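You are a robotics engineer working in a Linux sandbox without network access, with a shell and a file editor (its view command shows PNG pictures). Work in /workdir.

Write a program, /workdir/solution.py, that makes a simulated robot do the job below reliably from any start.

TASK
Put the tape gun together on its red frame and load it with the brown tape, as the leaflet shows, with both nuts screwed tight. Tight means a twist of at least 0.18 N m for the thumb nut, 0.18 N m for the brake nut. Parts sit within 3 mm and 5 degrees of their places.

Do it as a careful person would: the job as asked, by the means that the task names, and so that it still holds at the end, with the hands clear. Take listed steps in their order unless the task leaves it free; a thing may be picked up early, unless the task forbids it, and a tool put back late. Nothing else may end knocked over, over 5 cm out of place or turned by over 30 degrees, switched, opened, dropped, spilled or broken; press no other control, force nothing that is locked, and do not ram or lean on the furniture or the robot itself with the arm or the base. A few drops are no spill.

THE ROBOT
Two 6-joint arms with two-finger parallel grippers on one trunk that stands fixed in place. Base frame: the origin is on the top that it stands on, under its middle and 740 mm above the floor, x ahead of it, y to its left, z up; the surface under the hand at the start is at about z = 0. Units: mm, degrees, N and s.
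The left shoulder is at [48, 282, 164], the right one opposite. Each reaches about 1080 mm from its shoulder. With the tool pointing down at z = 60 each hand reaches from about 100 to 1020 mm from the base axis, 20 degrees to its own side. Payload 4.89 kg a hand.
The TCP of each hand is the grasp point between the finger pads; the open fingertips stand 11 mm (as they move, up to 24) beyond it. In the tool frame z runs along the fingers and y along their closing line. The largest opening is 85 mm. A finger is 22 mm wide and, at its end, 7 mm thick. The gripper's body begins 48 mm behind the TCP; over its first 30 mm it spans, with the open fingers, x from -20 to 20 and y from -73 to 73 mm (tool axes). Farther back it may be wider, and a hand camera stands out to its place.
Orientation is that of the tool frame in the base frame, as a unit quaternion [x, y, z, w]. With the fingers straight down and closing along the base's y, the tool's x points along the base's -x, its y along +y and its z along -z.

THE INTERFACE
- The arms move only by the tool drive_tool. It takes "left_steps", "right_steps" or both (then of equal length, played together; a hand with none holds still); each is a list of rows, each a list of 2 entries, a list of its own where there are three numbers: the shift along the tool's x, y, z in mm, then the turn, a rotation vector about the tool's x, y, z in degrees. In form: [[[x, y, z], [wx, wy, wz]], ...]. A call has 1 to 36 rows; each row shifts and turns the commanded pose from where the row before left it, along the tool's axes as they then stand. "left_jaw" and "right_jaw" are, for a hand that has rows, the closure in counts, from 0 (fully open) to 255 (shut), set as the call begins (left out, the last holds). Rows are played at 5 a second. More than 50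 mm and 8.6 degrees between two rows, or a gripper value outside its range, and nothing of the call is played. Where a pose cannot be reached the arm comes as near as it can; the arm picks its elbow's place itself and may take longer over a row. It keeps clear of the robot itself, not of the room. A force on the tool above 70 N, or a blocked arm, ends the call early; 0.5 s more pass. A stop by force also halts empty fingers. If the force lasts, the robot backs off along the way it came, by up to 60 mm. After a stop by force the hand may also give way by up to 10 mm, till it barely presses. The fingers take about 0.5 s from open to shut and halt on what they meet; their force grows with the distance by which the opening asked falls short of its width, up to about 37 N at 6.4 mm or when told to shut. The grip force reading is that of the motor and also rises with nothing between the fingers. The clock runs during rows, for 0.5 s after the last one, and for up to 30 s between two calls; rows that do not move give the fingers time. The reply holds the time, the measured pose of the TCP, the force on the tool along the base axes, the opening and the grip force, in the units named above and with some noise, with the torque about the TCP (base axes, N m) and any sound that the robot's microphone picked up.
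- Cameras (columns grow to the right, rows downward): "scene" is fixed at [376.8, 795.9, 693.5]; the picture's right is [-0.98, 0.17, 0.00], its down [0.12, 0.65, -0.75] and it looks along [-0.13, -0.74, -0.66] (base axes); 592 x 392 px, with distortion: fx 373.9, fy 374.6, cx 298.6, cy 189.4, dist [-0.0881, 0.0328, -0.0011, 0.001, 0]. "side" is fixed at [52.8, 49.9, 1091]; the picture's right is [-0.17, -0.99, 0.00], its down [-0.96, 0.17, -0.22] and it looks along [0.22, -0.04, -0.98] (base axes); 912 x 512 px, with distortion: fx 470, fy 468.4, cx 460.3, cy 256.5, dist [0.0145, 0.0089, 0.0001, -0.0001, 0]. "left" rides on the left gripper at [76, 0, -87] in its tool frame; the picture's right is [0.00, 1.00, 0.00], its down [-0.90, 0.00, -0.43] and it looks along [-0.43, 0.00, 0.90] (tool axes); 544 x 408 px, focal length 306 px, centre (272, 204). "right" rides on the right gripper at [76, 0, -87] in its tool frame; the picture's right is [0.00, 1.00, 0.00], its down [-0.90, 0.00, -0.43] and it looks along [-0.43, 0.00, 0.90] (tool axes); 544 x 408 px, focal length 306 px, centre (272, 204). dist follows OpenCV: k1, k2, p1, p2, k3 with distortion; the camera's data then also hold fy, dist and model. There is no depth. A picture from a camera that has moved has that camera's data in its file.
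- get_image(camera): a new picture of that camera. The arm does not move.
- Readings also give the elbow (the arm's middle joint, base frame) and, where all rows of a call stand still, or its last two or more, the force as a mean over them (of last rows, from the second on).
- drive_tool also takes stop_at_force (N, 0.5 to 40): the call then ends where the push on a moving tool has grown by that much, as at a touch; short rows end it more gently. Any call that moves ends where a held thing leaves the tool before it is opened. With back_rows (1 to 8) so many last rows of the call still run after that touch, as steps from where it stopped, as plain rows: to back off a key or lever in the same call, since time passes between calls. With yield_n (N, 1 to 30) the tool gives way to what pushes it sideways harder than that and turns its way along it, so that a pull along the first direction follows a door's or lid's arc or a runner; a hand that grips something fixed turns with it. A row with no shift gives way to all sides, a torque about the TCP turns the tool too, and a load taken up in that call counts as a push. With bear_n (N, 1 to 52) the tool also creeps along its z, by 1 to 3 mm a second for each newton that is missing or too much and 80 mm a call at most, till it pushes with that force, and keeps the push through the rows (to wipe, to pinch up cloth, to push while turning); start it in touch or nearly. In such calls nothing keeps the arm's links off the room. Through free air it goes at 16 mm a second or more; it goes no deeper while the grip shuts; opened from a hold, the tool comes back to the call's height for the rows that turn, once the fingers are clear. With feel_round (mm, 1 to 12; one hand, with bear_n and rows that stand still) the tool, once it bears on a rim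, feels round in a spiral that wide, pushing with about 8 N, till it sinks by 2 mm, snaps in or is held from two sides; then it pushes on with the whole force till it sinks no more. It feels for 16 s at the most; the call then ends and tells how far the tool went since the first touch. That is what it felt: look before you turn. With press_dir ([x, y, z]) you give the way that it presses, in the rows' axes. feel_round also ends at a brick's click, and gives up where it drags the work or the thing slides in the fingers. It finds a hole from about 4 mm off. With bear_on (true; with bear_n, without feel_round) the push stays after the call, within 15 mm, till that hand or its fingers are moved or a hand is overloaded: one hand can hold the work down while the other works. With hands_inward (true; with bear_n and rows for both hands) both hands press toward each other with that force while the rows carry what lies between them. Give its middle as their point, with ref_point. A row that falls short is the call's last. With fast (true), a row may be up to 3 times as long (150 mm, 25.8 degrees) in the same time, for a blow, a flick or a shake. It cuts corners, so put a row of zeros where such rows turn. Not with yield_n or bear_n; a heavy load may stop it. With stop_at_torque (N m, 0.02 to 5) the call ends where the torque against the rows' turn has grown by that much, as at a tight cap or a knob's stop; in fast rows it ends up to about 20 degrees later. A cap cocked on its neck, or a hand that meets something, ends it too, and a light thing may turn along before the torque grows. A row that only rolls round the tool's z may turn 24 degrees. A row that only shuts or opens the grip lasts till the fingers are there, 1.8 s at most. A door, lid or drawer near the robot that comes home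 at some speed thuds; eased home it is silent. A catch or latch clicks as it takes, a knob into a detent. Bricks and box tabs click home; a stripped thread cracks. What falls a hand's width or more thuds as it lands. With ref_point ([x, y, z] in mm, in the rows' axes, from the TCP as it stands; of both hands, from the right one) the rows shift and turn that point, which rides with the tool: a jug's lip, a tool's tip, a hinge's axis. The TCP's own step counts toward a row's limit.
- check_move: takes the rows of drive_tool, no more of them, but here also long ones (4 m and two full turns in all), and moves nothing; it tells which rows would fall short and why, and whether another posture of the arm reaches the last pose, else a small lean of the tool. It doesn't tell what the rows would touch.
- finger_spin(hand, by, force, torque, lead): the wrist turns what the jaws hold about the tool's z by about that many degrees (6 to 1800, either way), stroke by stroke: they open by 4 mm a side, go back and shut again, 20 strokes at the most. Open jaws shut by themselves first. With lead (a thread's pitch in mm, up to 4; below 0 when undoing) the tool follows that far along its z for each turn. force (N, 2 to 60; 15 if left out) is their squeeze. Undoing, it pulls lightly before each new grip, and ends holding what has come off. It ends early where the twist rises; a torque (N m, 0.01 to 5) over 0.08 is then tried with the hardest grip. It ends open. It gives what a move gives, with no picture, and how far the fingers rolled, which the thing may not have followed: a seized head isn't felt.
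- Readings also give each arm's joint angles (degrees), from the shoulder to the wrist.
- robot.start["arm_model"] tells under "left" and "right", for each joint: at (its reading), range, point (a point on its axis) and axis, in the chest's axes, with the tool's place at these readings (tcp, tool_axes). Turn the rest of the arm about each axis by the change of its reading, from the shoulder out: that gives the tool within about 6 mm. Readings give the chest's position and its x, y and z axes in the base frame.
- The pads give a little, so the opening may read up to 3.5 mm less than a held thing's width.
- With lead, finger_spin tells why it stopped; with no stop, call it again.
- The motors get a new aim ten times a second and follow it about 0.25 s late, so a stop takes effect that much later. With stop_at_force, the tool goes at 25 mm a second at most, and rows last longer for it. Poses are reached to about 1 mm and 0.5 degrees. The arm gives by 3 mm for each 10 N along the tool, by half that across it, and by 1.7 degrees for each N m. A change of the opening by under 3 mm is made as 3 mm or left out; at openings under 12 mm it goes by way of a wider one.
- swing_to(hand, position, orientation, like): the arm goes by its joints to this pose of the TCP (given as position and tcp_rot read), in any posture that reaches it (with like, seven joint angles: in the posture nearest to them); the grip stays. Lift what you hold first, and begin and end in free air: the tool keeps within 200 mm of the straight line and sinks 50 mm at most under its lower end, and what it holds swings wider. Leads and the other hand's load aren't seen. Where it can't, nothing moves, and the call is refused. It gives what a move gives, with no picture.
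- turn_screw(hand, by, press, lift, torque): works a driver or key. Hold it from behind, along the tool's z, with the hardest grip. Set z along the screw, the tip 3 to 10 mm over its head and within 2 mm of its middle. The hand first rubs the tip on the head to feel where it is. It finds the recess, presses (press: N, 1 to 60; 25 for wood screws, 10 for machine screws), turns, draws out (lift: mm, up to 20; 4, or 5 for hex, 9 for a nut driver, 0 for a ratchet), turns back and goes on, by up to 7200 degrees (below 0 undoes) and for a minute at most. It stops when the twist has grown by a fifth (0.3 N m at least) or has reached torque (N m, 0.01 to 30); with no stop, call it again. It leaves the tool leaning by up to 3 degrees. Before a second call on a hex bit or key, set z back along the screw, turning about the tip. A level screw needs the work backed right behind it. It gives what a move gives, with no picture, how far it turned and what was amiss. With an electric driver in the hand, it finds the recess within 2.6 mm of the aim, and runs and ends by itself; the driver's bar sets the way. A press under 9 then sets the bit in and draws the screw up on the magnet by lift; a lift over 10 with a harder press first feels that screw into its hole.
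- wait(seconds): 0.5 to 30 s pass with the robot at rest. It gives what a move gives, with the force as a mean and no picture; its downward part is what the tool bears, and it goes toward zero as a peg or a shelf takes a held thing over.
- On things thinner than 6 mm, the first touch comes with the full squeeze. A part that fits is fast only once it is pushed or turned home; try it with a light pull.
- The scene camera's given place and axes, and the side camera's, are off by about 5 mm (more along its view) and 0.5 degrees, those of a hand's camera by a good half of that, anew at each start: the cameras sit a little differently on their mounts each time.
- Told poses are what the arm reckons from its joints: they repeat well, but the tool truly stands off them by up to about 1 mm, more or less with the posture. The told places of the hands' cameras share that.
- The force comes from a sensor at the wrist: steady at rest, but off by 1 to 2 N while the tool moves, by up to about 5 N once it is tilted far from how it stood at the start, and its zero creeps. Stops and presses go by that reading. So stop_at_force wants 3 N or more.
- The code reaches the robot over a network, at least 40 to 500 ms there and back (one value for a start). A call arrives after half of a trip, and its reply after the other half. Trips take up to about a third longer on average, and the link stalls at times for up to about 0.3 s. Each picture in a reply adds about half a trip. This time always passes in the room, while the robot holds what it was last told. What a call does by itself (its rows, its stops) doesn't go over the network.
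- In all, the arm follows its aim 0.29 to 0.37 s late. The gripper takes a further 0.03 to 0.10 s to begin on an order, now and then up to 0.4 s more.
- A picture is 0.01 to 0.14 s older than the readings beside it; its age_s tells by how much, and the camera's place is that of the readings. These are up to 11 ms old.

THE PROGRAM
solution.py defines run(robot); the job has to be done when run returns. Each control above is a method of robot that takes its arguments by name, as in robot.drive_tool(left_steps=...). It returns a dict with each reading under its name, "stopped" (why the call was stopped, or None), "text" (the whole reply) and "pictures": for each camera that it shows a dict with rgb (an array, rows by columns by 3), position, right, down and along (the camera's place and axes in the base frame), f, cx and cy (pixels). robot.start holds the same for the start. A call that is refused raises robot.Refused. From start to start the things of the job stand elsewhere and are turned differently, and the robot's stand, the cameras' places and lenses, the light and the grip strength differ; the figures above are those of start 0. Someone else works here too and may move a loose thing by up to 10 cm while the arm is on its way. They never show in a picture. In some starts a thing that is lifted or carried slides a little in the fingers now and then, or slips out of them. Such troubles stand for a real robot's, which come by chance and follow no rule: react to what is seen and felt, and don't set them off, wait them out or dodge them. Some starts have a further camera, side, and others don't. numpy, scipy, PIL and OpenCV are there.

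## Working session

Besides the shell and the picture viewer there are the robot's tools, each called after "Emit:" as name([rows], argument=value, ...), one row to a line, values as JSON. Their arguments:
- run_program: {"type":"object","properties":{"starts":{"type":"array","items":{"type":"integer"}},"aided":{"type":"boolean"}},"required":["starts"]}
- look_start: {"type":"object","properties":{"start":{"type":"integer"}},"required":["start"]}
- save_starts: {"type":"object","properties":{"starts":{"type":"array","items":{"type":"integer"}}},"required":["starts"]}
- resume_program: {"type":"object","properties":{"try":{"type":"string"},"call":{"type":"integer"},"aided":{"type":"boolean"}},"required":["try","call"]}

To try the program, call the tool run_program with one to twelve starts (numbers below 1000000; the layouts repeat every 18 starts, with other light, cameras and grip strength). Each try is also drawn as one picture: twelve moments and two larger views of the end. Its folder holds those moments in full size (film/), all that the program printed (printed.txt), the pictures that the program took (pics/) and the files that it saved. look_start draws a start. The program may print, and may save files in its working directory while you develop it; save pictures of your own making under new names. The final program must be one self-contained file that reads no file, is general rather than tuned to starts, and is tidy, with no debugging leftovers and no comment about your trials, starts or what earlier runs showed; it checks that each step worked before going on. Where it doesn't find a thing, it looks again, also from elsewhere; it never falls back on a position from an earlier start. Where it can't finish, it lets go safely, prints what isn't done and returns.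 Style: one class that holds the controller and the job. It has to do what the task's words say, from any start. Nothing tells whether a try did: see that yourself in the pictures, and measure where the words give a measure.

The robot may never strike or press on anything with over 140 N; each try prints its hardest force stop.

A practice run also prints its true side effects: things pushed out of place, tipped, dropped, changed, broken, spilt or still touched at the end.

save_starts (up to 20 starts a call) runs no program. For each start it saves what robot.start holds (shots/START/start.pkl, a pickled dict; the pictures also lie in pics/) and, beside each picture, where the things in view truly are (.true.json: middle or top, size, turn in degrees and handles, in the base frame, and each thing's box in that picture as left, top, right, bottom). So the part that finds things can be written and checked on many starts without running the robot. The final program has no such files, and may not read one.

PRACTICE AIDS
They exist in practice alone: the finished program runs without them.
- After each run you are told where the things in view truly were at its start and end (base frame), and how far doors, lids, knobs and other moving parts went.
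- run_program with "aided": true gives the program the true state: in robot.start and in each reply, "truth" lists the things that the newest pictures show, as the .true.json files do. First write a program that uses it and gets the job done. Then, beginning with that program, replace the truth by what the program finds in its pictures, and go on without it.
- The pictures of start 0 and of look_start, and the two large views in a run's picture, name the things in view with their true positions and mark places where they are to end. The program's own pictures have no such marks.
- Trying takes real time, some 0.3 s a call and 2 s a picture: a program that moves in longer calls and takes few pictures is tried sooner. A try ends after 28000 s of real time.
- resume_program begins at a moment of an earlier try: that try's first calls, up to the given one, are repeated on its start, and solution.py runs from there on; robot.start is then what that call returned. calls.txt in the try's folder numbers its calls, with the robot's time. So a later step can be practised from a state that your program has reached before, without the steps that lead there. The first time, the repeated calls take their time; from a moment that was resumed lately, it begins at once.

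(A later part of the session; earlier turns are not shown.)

```bash
cd /workdir; ls; ls dev runs; wc -l dev/*.py; cat dev/job.py
```

```text
__pycache__
dev
pics
runs
shots
solution.py
start0
dev:
arm.py
base.py
build.sh
data.py
e1.py
e2.py
e3.py
e4.py
e5.py
e6.py
e7.py
fitdev.py
g.py
geo.py
job.py
lib.py
log.py
m_frame.py
m_frame2.py
m_parts.py
parts.py
t_gamma.py
tile.py
truth.pkl
vision.py
x.py

runs:
002_start0
003_start0
004_start0
005_start0
006_start0
007_start0
008_start0
009_start18
009_start19
009_start20
009_start21
009_start22
009_start23
009_start24
009_start25
009_start26
010_start27
010_start28
010_start29
010_start30
010_start31
010_start32
010_start33
010_start34
010_start35
011_start18
012_start0
012_start18
012_start19
012_start20
   133 dev/arm.py
    40 dev/base.py
    13 dev/data.py
    11 dev/e1.py
    19 dev/e2.py
    29 dev/e3.py
    19 dev/e4.py
    49 dev/e5.py
    40 dev/e6.py
     8 dev/e7.py
    49 dev/fitdev.py
   190 dev/g.py
   133 dev/geo.py
   618 dev/job.py
    52 dev/lib.py
    62 dev/log.py
    40 dev/m_frame.py
    35 dev/m_frame2.py
    48 dev/m_parts.py
    89 dev/parts.py
    14 dev/t_gamma.py
    27 dev/tile.py
   204 dev/vision.py
    39 dev/x.py
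  1961 total


# ---------------------------------------------------------------- the job

HOME = np.array([0.0, 330.0, 450.0, 0.0, 0.0])
PARKS = [np.array([heading, reach, height, 0.0, 0.0]) for reach, height in ((330, 450), (200, 680), (380, 620))
         for heading in range(-90, 91, 15)]
# Stances from which the left hand's camera takes in the table; the right hand's are their mirror images.
OUTLOOKS = np.array([(-3, 337, 450, 3, 0), (-2, 376, 450, 2, 25), (-31, 477, 450, 31, 15), (-50, 330, 450, 50, 25),
                     (-10, 350, 400, -50, 20), (-20, 400, 400, 90, 10), (-50, 450, 420, -20, 25), (-10, 380, 400, -110, 10)], float)
CARRY_HEIGHT, RELEASE, FOUND, TWIST = 66.0, 9.0, 0.85, 0.25
ON_TABLE, ON_PIN, ANYHOW = (8, 8, 0.06, 0.01, 0.01, 12), (1, 1, 3, 1.5, 1.5, 4), (6, 6, 5, 8, 8, 10)


class TapeGunJob:
    """Finds the parts with the hand cameras and stacks them on the frame, one hand at a time."""

    def __init__(self, robot):
        self.robot, self.reply = robot, robot.start
        self.base = {hand: np.array(robot.start['arm_model'][hand]['point'][0][:2], float) for hand in SIDE}
        self.aim = {hand: self.tool(hand) for hand in SIDE}
        self.mount = dict.fromkeys(SIDE, CAMERA_MOUNT)
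        self.places = {}        # poses of the things that stand somewhere known
        self.edges = []         # the table's edges: axis, sign, distance and whether a wall stands there
        self.load = {}          # for a hand that holds a part: its name and its pose in the tool's frame
        self.barred = []        # hands and tool poses that proved unreachable
        self.done = []
        self.random = np.random.default_rng(0)

    # ------------------------------------------------------------ driving

    def tool(self, hand):
        pose = rigid(self.reply[hand + '_position'])
        pose[:3, :3] = Rotation.from_quat(self.reply[hand + '_tcp_rot']).as_matrix()
        return pose

    def opening(self, hand):
        return self.reply[hand + '_grip_width']

    def rows(self, hand, poses):
        steps = [inverse(before) @ after for before, after in zip([self.aim[hand], *poses], poses)]
        return {hand + '_steps': [[step[:3, 3].tolist(), turn_of(step).tolist()] for step in steps]}

    def reachable(self, hand, poses):
        chosen = np.unique(np.linspace(0, len(poses) - 1, 36).round().astype(int))
        return 'every row is in reach' in self.robot.check_move(**self.rows(hand, [poses[k] for k in chosen]))['text']

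    def drive(self, hand, poses, **options):
        """Drives through poses and tells whether the hand came to the last one."""
        poses = [*poses, poses[-1]]
        for chunk in np.array_split(poses, -(-len(poses) // 36)):
            self.reply = self.robot.drive_tool(**self.rows(hand, list(chunk)), **options)
            miss, (distance, angle) = inverse(chunk[-1]) @ self.tool(hand), apart(chunk[-1], self.tool(hand))
            share = 1.0 if self.reply['stopped'] or distance > 1.2 or angle > 0.7 else 0.3
            self.aim[hand] = chunk[-1] @ rigid(share * miss[:3, 3], share * turn_of(miss))
            if hand in self.load and self.opening(hand) < PARTS[self.load[hand][0]]['grasp'][4] / 2:
                del self.load[hand]
                raise RuntimeError('it slipped out of the fingers')
            if self.reply['stopped'] or distance > 6:
                return False
        return True

    def move(self, hand, pose, step=20):
        """Goes straight through free air to a pose."""
        for _ in range(2):
            if not self.drive(hand, straight(self.aim[hand], pose, step)):
                raise RuntimeError('the hand was held up')
            if apart(self.tool(hand), pose)[0] < 1.2:
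                break

    def lower(self, hand, pose, force=8):
        """Goes slowly toward a pose until the hand feels a touch, and tells how far above the pose it ended."""
        self.drive(hand, straight(self.aim[hand], pose, 3, gently=False), stop_at_force=force)
        return self.tool(hand)[2, 3] - pose[2, 3]

    def jaws(self, hand, opening):
        counts = np.interp(opening, (0, 10.5, 21.3, 31.3, 42.4, 64.5, 85.3), (255, 224, 192, 160, 128, 64, 0))
        self.drive(hand, [self.aim[hand]] * 5, **{hand + '_jaw': int(round(counts))})

    # ------------------------------------------------------------ keeping clear

    def bulk(self, hand, poses, opening, loaded=False):
        """The arm's links, the room in its joints and balls that fill the arm and, if so asked, its load."""
        links, room = skeleton(self.base[hand], SIDE[hand], poses)
        balls = hand_balls(opening)
        if loaded and hand in self.load:
            name, held = self.load[hand]
            points = carry(held, SHAPES[name]['points'][::5])
            balls = np.concatenate([balls, np.c_[points, np.zeros(len(points))]])
        return links, room, arm_balls(links, poses, balls)

    def room(self, hand, links, room, balls):
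        """What the arm has to spare, at each pose, toward itself, the robot's fixed parts, the walls and the leaflet."""
        foot = np.r_[self.base[OTHER[hand]], 0, self.base[OTHER[hand]], SHOULDER_Z, 66]
        spare = [3 * room, capsule_gaps(balls[:, 27:], links[:, :3]).min((1, 2)) - 30,
                 capsule_gaps(balls, MAST[None]).min((1, 2)) - 10, capsule_gaps(balls, foot[None, None]).min((1, 2)) - 22,
                 (balls[:, :FIRST_HAND_BALL, 2] - balls[:, :FIRST_HAND_BALL, 3]).min(1) - 60]
        spare += [(distance - sign * balls[..., axis] - balls[..., 3]).min(1) - 22 for axis, sign, distance, wall in self.edges if wall]
        if 'leaflet' in self.places:
            spare.append(2 * (shape_gaps(SHAPES['leaflet'], self.places['leaflet'], balls).min(1) - 14))
        return np.min(spare, 0)

    def gaps(self, balls, ignore=()):
        """The gap, at each pose, from the wrist, the hand and its load to the things on the table."""
        return np.min([np.full(len(balls), 40.0)] + [shape_gaps(SHAPES[name], pose, balls[:, 23:]).min(1)
                                                     for name, pose in self.places.items() if name not in ignore], 0)

    def gap_between_arms(self, hand, balls, other_pose):
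        other = OTHER[hand]
        return capsule_gaps(balls, arm_capsules(self.base[other], SIDE[other], other_pose)[None]).min((1, 2))

    def ways(self, start, goal):
        """Corner stances of ways between two stances, the plainest first."""
        def at(stance, height):
            return np.r_[stance[:2], height, stance[3:]]

        top = max(start[2], goal[2])
        yield [start, goal]
        for height in (top, top + 25, top + 60, top + 130, max(top, 450)):
            yield [start, at(start, height), at(goal, height), goal]
        for spread in np.linspace(0.2, 2, 120):
            via = (start + goal) / 2 + spread * self.random.normal(0, (20, 90, 0, 30, 8))
            via[2] = top + spread * self.random.uniform(-50, 150)
            yield [start, at(start, max(start[2], via[2]) if self.random.random() < 0.5 else start[2]), via,
                   at(goal, max(goal[2], via[2]) if self.random.random() < 0.5 else goal[2]), goal]

    def travel(self, hand, pose):
        """Takes a hand to a pose by a way that keeps clear of everything known."""
        base, side, refusals = self.base[hand], SIDE[hand], 0
        for corners in self.ways(stance_of(base, side, self.aim[hand]), stance_of(base, side, pose)):
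            poses = stance_path(base, side, corners, 28 if hand in self.load else 40)
            links, room, balls = self.bulk(hand, poses, self.opening(hand), loaded=True)
            spare = np.min([self.room(hand, links, room, balls), 3 * (self.gaps(balls) - 12),
                            self.gap_between_arms(hand, balls, self.tool(OTHER[hand])) - 24,
                            3 * ((balls[..., 2] - balls[..., 3]).min(1) - CARRY_HEIGHT + 6)], 0)
            gone = np.r_[0, np.linalg.norm(np.diff(poses[:, :3, 3], axis=0), axis=1).cumsum()]
            wanted = np.minimum(0, np.minimum(spare[0] + gone / 3, spare[-1] + (gone[-1] - gone) / 3) - 3)
            if (spare < wanted).any():
                continue
            if self.reachable(hand, poses):
                if not self.drive(hand, list(poses)):
                    raise RuntimeError('the arm was held up on its way')
                if apart(self.tool(hand), pose) > (1.2,):
                    self.move(hand, pose)
                return
            refusals += 1
            if refusals > 8:
                break
        self.barred.append((hand, pose))
        raise RuntimeError('there is no clear way')

    def parks(self, hand, poses):
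        """Poses at which the other hand leaves this one room at the poses, the best first."""
        other, present = OTHER[hand], self.tool(OTHER[hand])
        spots = tool_poses(self.base[other], SIDE[other], PARKS)
        spots = [*spots[self.room(other, *self.bulk(other, spots, 85)) > 5], *[present] * int(present[2, 3] > 400)]
        balls = self.bulk(hand, np.array(poses), 60)[2]
        gaps = [self.gap_between_arms(hand, balls, spot).min() for spot in spots]
        worth = [min(gap, 70) - apart(present, spot)[0] / 40 for gap, spot in zip(gaps, spots)]
        return [spots[k] for k in np.argsort(worth)[::-1] if gaps[k] > 26]

    def make_room(self, hand, poses):
        other = OTHER[hand]
        for spot in self.parks(hand, poses)[:4]:
            try:
                return self.travel(other, spot) if apart(self.tool(other), spot)[0] > 5 else None
            except RuntimeError:
                continue
        raise RuntimeError('the other arm cannot make room')

    # ------------------------------------------------------------ seeing

    def look(self, hand):
        self.reply = self.robot.wait(seconds=0.5)
        picture = self.robot.get_image(camera=hand)['pictures'][hand]
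        tool = self.tool(hand)
        told = Rotation.from_matrix(np.array([picture['right'], picture['down'], picture['along']]).T)
        tool[:3, :3] = told.as_matrix() @ CAMERA_MOUNT[:3, :3].T
        view = {'rgb': picture['rgb'], 'image': cv2.GaussianBlur(picture['rgb'].astype(np.float32), (0, 0), 0.6) / 50,
                'focal': picture['f'], 'centre': np.array([picture['cx'], picture['cy']]) - 0.5,
                'edges': edge_maps(picture['rgb']), 'hand': hand, 'tool': tool, 'fingers': finger_solids(self.opening(hand))}
        own, other = (arm_capsules(self.base[side], SIDE[side], self.tool(side)) for side in (hand, OTHER[hand]))
        feet = [(*base, 0, 78) for base in self.base.values()]
        view['robot'] = np.r_[capsule_balls(np.r_[own[:6], other, MAST]), feet] + (0, 0, 0, 6)
        return self.read(view)

    def read(self, view):
        """Adds to a view its camera's pose, the pixels that show the table's top or things on it, and their colours."""
        view['camera'] = view['tool'] @ self.mount[view['hand']]
        things = [(view['fingers'], view['tool'])]
        things += [(SHAPES['leaflet']['solids'], self.places['leaflet'])] if 'leaflet' in self.places else []
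        view['free'] = open_ground(view, things, view['robot'], self.edges)
        view['colours'] = colours(view, view['free'])
        return view

    def covers(self, view, name):
        """The things that may hide a thing in a view, as solids and poses in the camera's frame."""
        seen = inverse(view['camera'])
        things = {other: pose for other, pose in self.places.items() if other not in (name, 'board', 'rest', 'leaflet')}
        things.update((other, view['tool'] @ held) for hand, (other, held) in self.load.items() if other != name)
        return [(view['fingers'], seen @ view['tool'])] + [(SHAPES[other]['solids'], seen @ pose) for other, pose in things.items()]

    def unmasked(self, view, name):
        """A view less the pixels that other known things of a part's colour take up."""
        free = view['free'].copy()
        for other, pose in self.places.items():
            if other != name and COLOURS.get(other) == COLOURS[name]:
                window, mask, _ = silhouette(view, SHAPES[other], pose)
                free[window] &= cv2.dilate(mask, np.ones((5, 5))) == 0 if mask.size else True
        return {**view, 'free': free}

    def refine(self, name, views, pose, spread, reaches=(6, 4, 3, 2, 1.5), axes=np.eye(4)):
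        """A thing's pose fitted to its edges in the views, and the share of them that matches."""
        pivot = axes.copy()
        pivot[:3, 3] = carry(pose, SHAPES[name]['centre'])
        sights = [(view, inverse(view['camera']), self.covers(view, name)) for view in views]

        def moved(values):
            return pivot @ rigid(values[:3], values[3:]) @ inverse(pivot) @ pose

        def scenes(values):
            return [(view, SHAPES[name], seen @ moved(values), covers) for view, seen, covers in sights]

        values, matched = fit(scenes, spread, reaches)
        return moved(values), matched

    def score(self, name, views, pose):
        """How well the views show a part at a pose, by its colour and by its edges: about 1.7 at best."""
        shape, total, weight = SHAPES[name], 0.0, 0.1
        for view in views:
            colour, share = contrast(view, shape, pose, COLOURS[name])
            if share:
                total += share * (colour + edge_scores(view, shape, pose, np.zeros((1, 2)))[0][0])
                weight += share
        return float(total / weight)

    def attitudes(self, name):
        """The ways in which a part may lie on the table."""
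        repeat = PARTS[name]['repeat']
        heights = (12, 0) if name == 'cheek bar' else (0,)
        return [upright(0, 0, height, yaw) for height in heights for yaw in range(0, repeat, 15)]

    def is_vacant(self, name, pose):
        """Whether a part at this pose would be on the table and take up no other thing's room."""
< truncated lines 337-440 >
...follow_frame(self, view):
        """Brings the frame and what is on it up to date, as the hand that took the view has them."""
        frame, matched = self.refine('frame', [view], self.places['frame'], (0.5, 0.5, 0.005, 0.001, 0.001, 0.3), (4, 3, 2, 1.5))
        if matched > 0.3:
            shift = frame @ inverse(self.places['frame'])
            self.places.update({name: shift @ self.places[name] for name in ('frame', *self.done)})

    def sight(self, name, view):
        """Finds a loose part in a close view, near where it was or wherever it is now, and tells whether it shows."""
        known = self.places.pop(name)
        centre = rigid(SHAPES[name]['centre'])
        guesses = [known] + [known @ centre @ upright(0, 0, 0, 180) @ inverse(centre)] * (PARTS[name]['repeat'] == 360)
        found = [self.best_fit(name, [self.unmasked(view, name)], guesses, ON_TABLE), self.find(name, [view])]
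        pose, score = max(found, key=lambda item: item[1] + 0.02 * (item is found[0]))
        if score > FOUND:
            self.note(name, nearest_twin(name, pose, known))
        return score > FOUND

    def search(self, name):
        """Looks for a part all over the table."""
        for stances in np.split(OUTLOOKS, 2):
            pose, score = self.find(name, list(self.outlooks(stances)))
            if score > FOUND:
                return self.note(name, pose)
        raise RuntimeError('it is nowhere to be seen')

    # ------------------------------------------------------------ choosing a grasp

    def seat(self, name):
        return self.places['frame'] @ rigid(PARTS[name]['seat'])

    def station_costs(self, hand, poses, rise, openings, ignore):
        """How awkward it is to come straight down to each tool pose and to work the jaws there; infinite if it cannot be done."""
        lines = np.array([raised(pose, height) for pose in poses for height in (0, 14, 32, rise)])
        links, room, balls = self.bulk(hand, lines, openings[0])
        spare, gaps = self.room(hand, links, room, balls), self.gaps(balls, ignore[:-1])
        shut = self.bulk(hand, lines, openings[1])[2]
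        gaps = np.min([gaps, self.gaps(shut, ignore), 12 * (shut[..., 2] - shut[..., 3]).min(1)], 0)
        spare, gaps = spare.reshape(-1, 4).min(1), gaps.reshape(-1, 4).min(1)
        rolls = np.array([stance_of(self.base[hand], SIDE[hand], pose)[3] for pose in poses])
        barred = [any(other == hand and np.hypot(*(pose - spot)[:2, 3]) < 25 and apart(pose, spot)[1] < 12
                      for other, spot in self.barred) for pose in poses]
        costs = 3 * np.maximum(10 - gaps, 0) + 0.6 * np.maximum(35 - spare, 0) + 0.05 * np.abs(rolls)
        return np.where((spare < 0) | (gaps < 0.5) | barred, np.inf, costs)

    def plans(self, name, goal, turns, pitches):
        """Ways to take a part and stand it at `goal`, turned by one of the turns: cost, hand, grasp, opening and final pose."""
        part, plans = PARTS[name], []
        width, twins = part['grasp'][4], [upright(0, 0, 0, turn) for turn in range(0, 360, part['repeat'])]
        for hand, pitch, flip in itertools.product(SIDE, pitches, (0, 180)):
            grasp = grasp_pose(name, flip, pitch)
            places = [goal @ upright(0, 0, 0, turn) for turn in turns]
            there = self.station_costs(hand, [place @ grasp for place in places], 90, (width + RELEASE, width), (name, None))
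            for opening in (width + 22, width + 11) if np.isfinite(there.min()) else ():
                here = self.station_costs(hand, [self.places[name] @ twin @ grasp for twin in twins], 100, (opening, width), (name,))
                for k in np.argsort(here)[:3]:
                    cost = here[k] + there.min() + 0.6 * abs(pitch) + (width + 22 - opening) * 1.8 + (name == 'pistol grip' and not flip) * 15
                    plans.append((cost, hand, twins[k] @ grasp, opening, places[there.argmin()] @ inverse(twins[k])))
        return sorted((plan for plan in plans if np.isfinite(plan[0])), key=lambda plan: plan[0])

    def free_spots(self, name):
        """Places on the table with much room all round, the nearest to a part first."""
        spots = np.array([(x, y, 10, 0) for x in range(160, 560, 40) for y in range(-320, 321, 40)], float)
        clear = np.min([np.linalg.norm(spots[:, :2] - base, axis=1) - 290 for base in self.base.values()] +
                       [distance - sign * spots[:, axis] - 130 for axis, sign, distance, _ in self.edges], 0) > 0
        spots[:, 3] = SHAPES[name]['radius']
        things = [*self.places.items(), *((other, raised(self.seat(other), 1 - PARTS[other]['seat'][2])) for other in PARTS)]
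        gaps = np.min([shape_gaps(SHAPES[other], pose, spots) for other, pose in things if pose is not self.places[name]], 0)
        costs = np.linalg.norm(spots[:, :2] - self.places[name][:2, 3], axis=1) - 10 * gaps
        return [rigid((x, y, 0)) @ rigid(-SHAPES[name]['centre'] * (1, 1, 0))
                for x, y in spots[clear & (gaps > 5)][np.argsort(costs[clear & (gaps > 5)])][:, :2]]

    def obstacle(self, name):
        """A loose part that has to be set aside because this one, on its way to its seat, would touch it or shut it in."""
        places, seat = self.places, self.seat(name)
        for other in [other for other in PARTS if other in places and other not in (name, *self.done)]:
            points = carry(places[other], SHAPES[other]['points'])
            balls = np.c_[points[:, :2], np.tile((seat[2, 3] + 2, 0), (len(points), 1))]
            gap = shape_gaps(SHAPES[name], seat, balls).min()
            if gap < 22 and points[:, 2].max() > seat[2, 3] - 5:
                return other
            if gap < 40:
                self.places = {**places, name: seat}
                plans = self.plans(other, self.seat(other), range(0, 360, PARTS[other]['repeat']), (0,))
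                self.places = places
                if not plans or plans[0][0] > 50:
                    return other
        return None

    def choose(self, name, aside):
        """The best way to take a part to its seat or, failing that or if it is to go aside, to a handier spot."""
        part = PARTS[name]
        leans = [] if aside else [(0,)] if 'lead' in part else [(0,), (-12, 12, -24, 24)]
        tries = [(self.seat(name), part['repeat'], pitches, True) for pitches in leans]
        tries += [(spot, ROUND, pitches, False) for pitches in ((0,), (-15, 15, -30, 30, -45, 45)) for spot in self.free_spots(name)[:9:4]]
        for goal, repeat, pitches, final in tries:
            for _, hand, grasp, opening, place in self.plans(name, goal, range(0, 360, repeat), pitches)[:20]:
                stations = [raised(pose @ grasp, height) for pose in (self.places[name], place) for height in (0, 110)]
                if self.parks(hand, stations):
                    return {'hand': hand, 'grasp': grasp, 'opening': opening, 'place': place, 'final': final, 'stations': stations}
        raise RuntimeError('no hand can get at it')

    # ------------------------------------------------------------ handling a part

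    def approach(self, name, aside):
        """Brings a hand over a part and sees that it is still there; returns the plan for it."""
        for _ in range(4):
            plan, known = self.choose(name, aside), self.places[name]
            hand, pose = plan['hand'], self.places[name] @ plan['grasp']
            self.make_room(hand, plan['stations'])
            self.jaws(hand, 85)
            top = carry(known, SHAPES[name]['corners'])[:, 2].max()
            self.travel(hand, raised(pose, max(top + 35, CARRY_HEIGHT + 15) + 24 - pose[2, 3]))
            if not self.sight(name, self.look(hand)):
                raise RuntimeError('it is not where it was')
            if np.abs(carry(self.places[name] - known, SHAPES[name]['corners'])).max() < 5:
                return plan
        raise RuntimeError('it does not stay in one place')

    def pick_up(self, name, plan):
        hand, width, pose = plan['hand'], PARTS[name]['grasp'][4], self.places[name] @ plan['grasp']
        over = raised(pose, self.aim[hand][2, 3] - pose[2, 3])
        if not self.reachable(hand, [over, *straight(over, pose, 20)]):
            self.barred.append((hand, pose))
            raise RuntimeError('the hand cannot go down to it')
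        self.jaws(hand, plan['opening'])
        self.move(hand, over)
        if self.lower(hand, pose) > 2.5:
            raise RuntimeError('the fingers met something on the way down')
        self.jaws(hand, 0)
        if abs(self.opening(hand) - width) > 4:
            raise RuntimeError('the fingers did not close on it as they should')
        held = inverse(self.tool(hand)) @ self.places.pop(name)
        held[1, 3] = inverse(plan['grasp'])[1, 3]
        self.load[hand] = name, held
        self.rise(hand)

    def rise(self, hand):
        """Goes straight up until the fingers and their load are above whatever stands near them."""
        balls = self.bulk(hand, self.tool(hand)[None], self.opening(hand), loaded=True)[2][0, FIRST_HAND_BALL:]
        floor, lowest = CARRY_HEIGHT, (balls[:, 2] - balls[:, 3]).min()
        for name, pose in self.places.items():
            if name != 'leaflet' and shape_gaps(SHAPES[name], pose, balls).min() < 20:
                floor = max(floor, carry(pose, SHAPES[name]['corners'])[:, 2].max() + 14)
        if lowest < floor:
            self.move(hand, raised(self.aim[hand], floor - lowest), 14)

    def check_load(self, hand, view):
        """Measures how a part sits in the fingers."""
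        name, held = self.load[hand]
        pose, matched = self.refine(name, [view], view['tool'] @ held, (3, 0.4, 3, 0.5, 5, 0.8), (8, 6, 4, 3, 2, 1.5), view['tool'])
        if matched > 0.3:
            self.load[hand] = name, nearest_twin(name, inverse(view['tool']) @ pose, held)

    def put_on_pin(self, name, hand, turn):
        """Threads a held part onto its pin as far as it goes, and lets go of it."""
        part = PARTS[name]
        clear = part['pin'] - part['seat'][2] + 8

        def target():
            return self.seat(name) @ turn @ inverse(self.load[hand][1])

        self.travel(hand, raised(target(), clear + 8))
        for nudge in ((0, 0), (0, 0), (1.5, 0), (-1.5, 0), (0, 1.5), (0, -1.5)):
            for _ in range(3):
                view = self.look(hand)
                self.check_load(hand, view)
                self.follow_frame(view)
                over = rigid((*nudge, clear)) @ target()
                miss = over[:3, 3] - self.tool(hand)[:3, 3]
                settled = np.hypot(*miss[:2]) < 2 and apart(over, self.tool(hand))[1] < 2
                self.move(hand, over)
                if settled:
                    break
            short = self.lower(hand, raised(over, -clear - 1.5)) - 1.5
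            if short < min(8, clear - 12):
                return self.let_go(hand, name)
            self.move(hand, raised(over, 4))
        raise RuntimeError('it does not go onto its pin')

    def let_go(self, hand, name):
        self.move(hand, raised(self.tool(hand), 0.8))
        self.places[name] = self.tool(hand) @ self.load.pop(hand)[1]
        self.jaws(hand, self.opening(hand) + RELEASE)

    def put_down(self, name, hand, place):
        pose = place @ inverse(self.load[hand][1])
        self.travel(hand, raised(pose, CARRY_HEIGHT + 8))
        self.check_load(hand, self.look(hand))
        pose = place @ inverse(self.load[hand][1])
        self.move(hand, raised(pose, 60))
        self.lower(hand, raised(pose, -4), force=6)
        self.let_go(hand, name)
        self.rise(hand)

    def screw_down(self, name, hand):
        """Turns the nut that is between the open fingers until it is tight."""
        shallow = self.places[name][2, 3] + 8 + fingertip(PARTS[name]['grasp'][4]) - self.tool(hand)[2, 3]
        self.move(hand, raised(self.aim[hand], max(shallow, 0)))
        start = self.tool(hand)[2, 3]
        for _ in range(6):
            self.reply = self.robot.finger_spin(hand=hand, by=1800, force=15, torque=TWIST, lead=PARTS[name]['lead'])
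            self.aim[hand] = self.tool(hand)
            if self.reply['stopped']:
                break
        self.places[name] = raised(self.places[name], self.tool(hand)[2, 3] - start)
        if 'twist' not in (self.reply['stopped'] or ''):
            raise RuntimeError('it does not tighten')

    def inspect(self, name, hand):
        """Looks at a part that was just let go on the frame and tells how far it is above its seat."""
        self.rise(hand)
        self.jaws(hand, 85)
        view = self.look(hand)
        self.follow_frame(view)
        pose, score = self.best_fit(name, [view], [self.seat(name) @ turn_toward(self.seat(name), self.places[name]), self.places[name]], ON_PIN)
        self.places[name] = self.seat(name) @ turn_toward(self.seat(name), pose)
        return (inverse(self.seat(name)) @ pose)[:3, 3], tilt_of(pose), score

    def transfer(self, name, aside=False):
        plan = self.approach(name, aside)
        hand = plan['hand']
        self.pick_up(name, plan)
        if not plan['final']:
            self.put_down(name, hand, plan['place'])
            return False
        self.put_on_pin(name, hand, turn_toward(self.seat(name), plan['place']))
        if 'lead' in PARTS[name]:
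            self.screw_down(name, hand)
        self.inspect(name, hand)
        return True

    def recover(self):
        for hand in SIDE:
            if hand in self.load:
                name = self.load[hand][0]
                self.rise(hand)
                self.places[name] = self.tool(hand) @ self.load[hand][1]
                spot = self.free_spots(name)[0]
                turn = turn_toward(spot, self.places.pop(name))
                self.put_down(name, hand, spot @ turn)
            elif self.tool(hand)[2, 3] < 200:
                self.jaws(hand, self.opening(hand) + RELEASE)
                self.rise(hand)

    def install(self, name):
        for _ in range(8):
            try:
                if name not in self.places:
                    self.search(name)
                obstacle = self.obstacle(name)
                if self.transfer(obstacle or name, aside=bool(obstacle)):
                    return self.done.append(name)
            except RuntimeError as setback:
                print(f'The {name}: {setback}.')
                self.recover()
        raise RuntimeError(f'the {name} could not be fitted')

    def run(self):
        try:
            self.survey()
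            for name in PARTS:
                self.install(name)
        except (RuntimeError, self.robot.Refused) as trouble:
            print(f'Stopped: {trouble}. Not done: {", ".join(name for name in PARTS if name not in self.done)}.')
        for hand in sorted(SIDE, key=lambda hand: self.tool(hand)[2, 3])[:1]:
            self.travel(hand, tool_poses(self.base[hand], SIDE[hand], HOME)[0])


def run(robot):
    TapeGunJob(robot).run()
```

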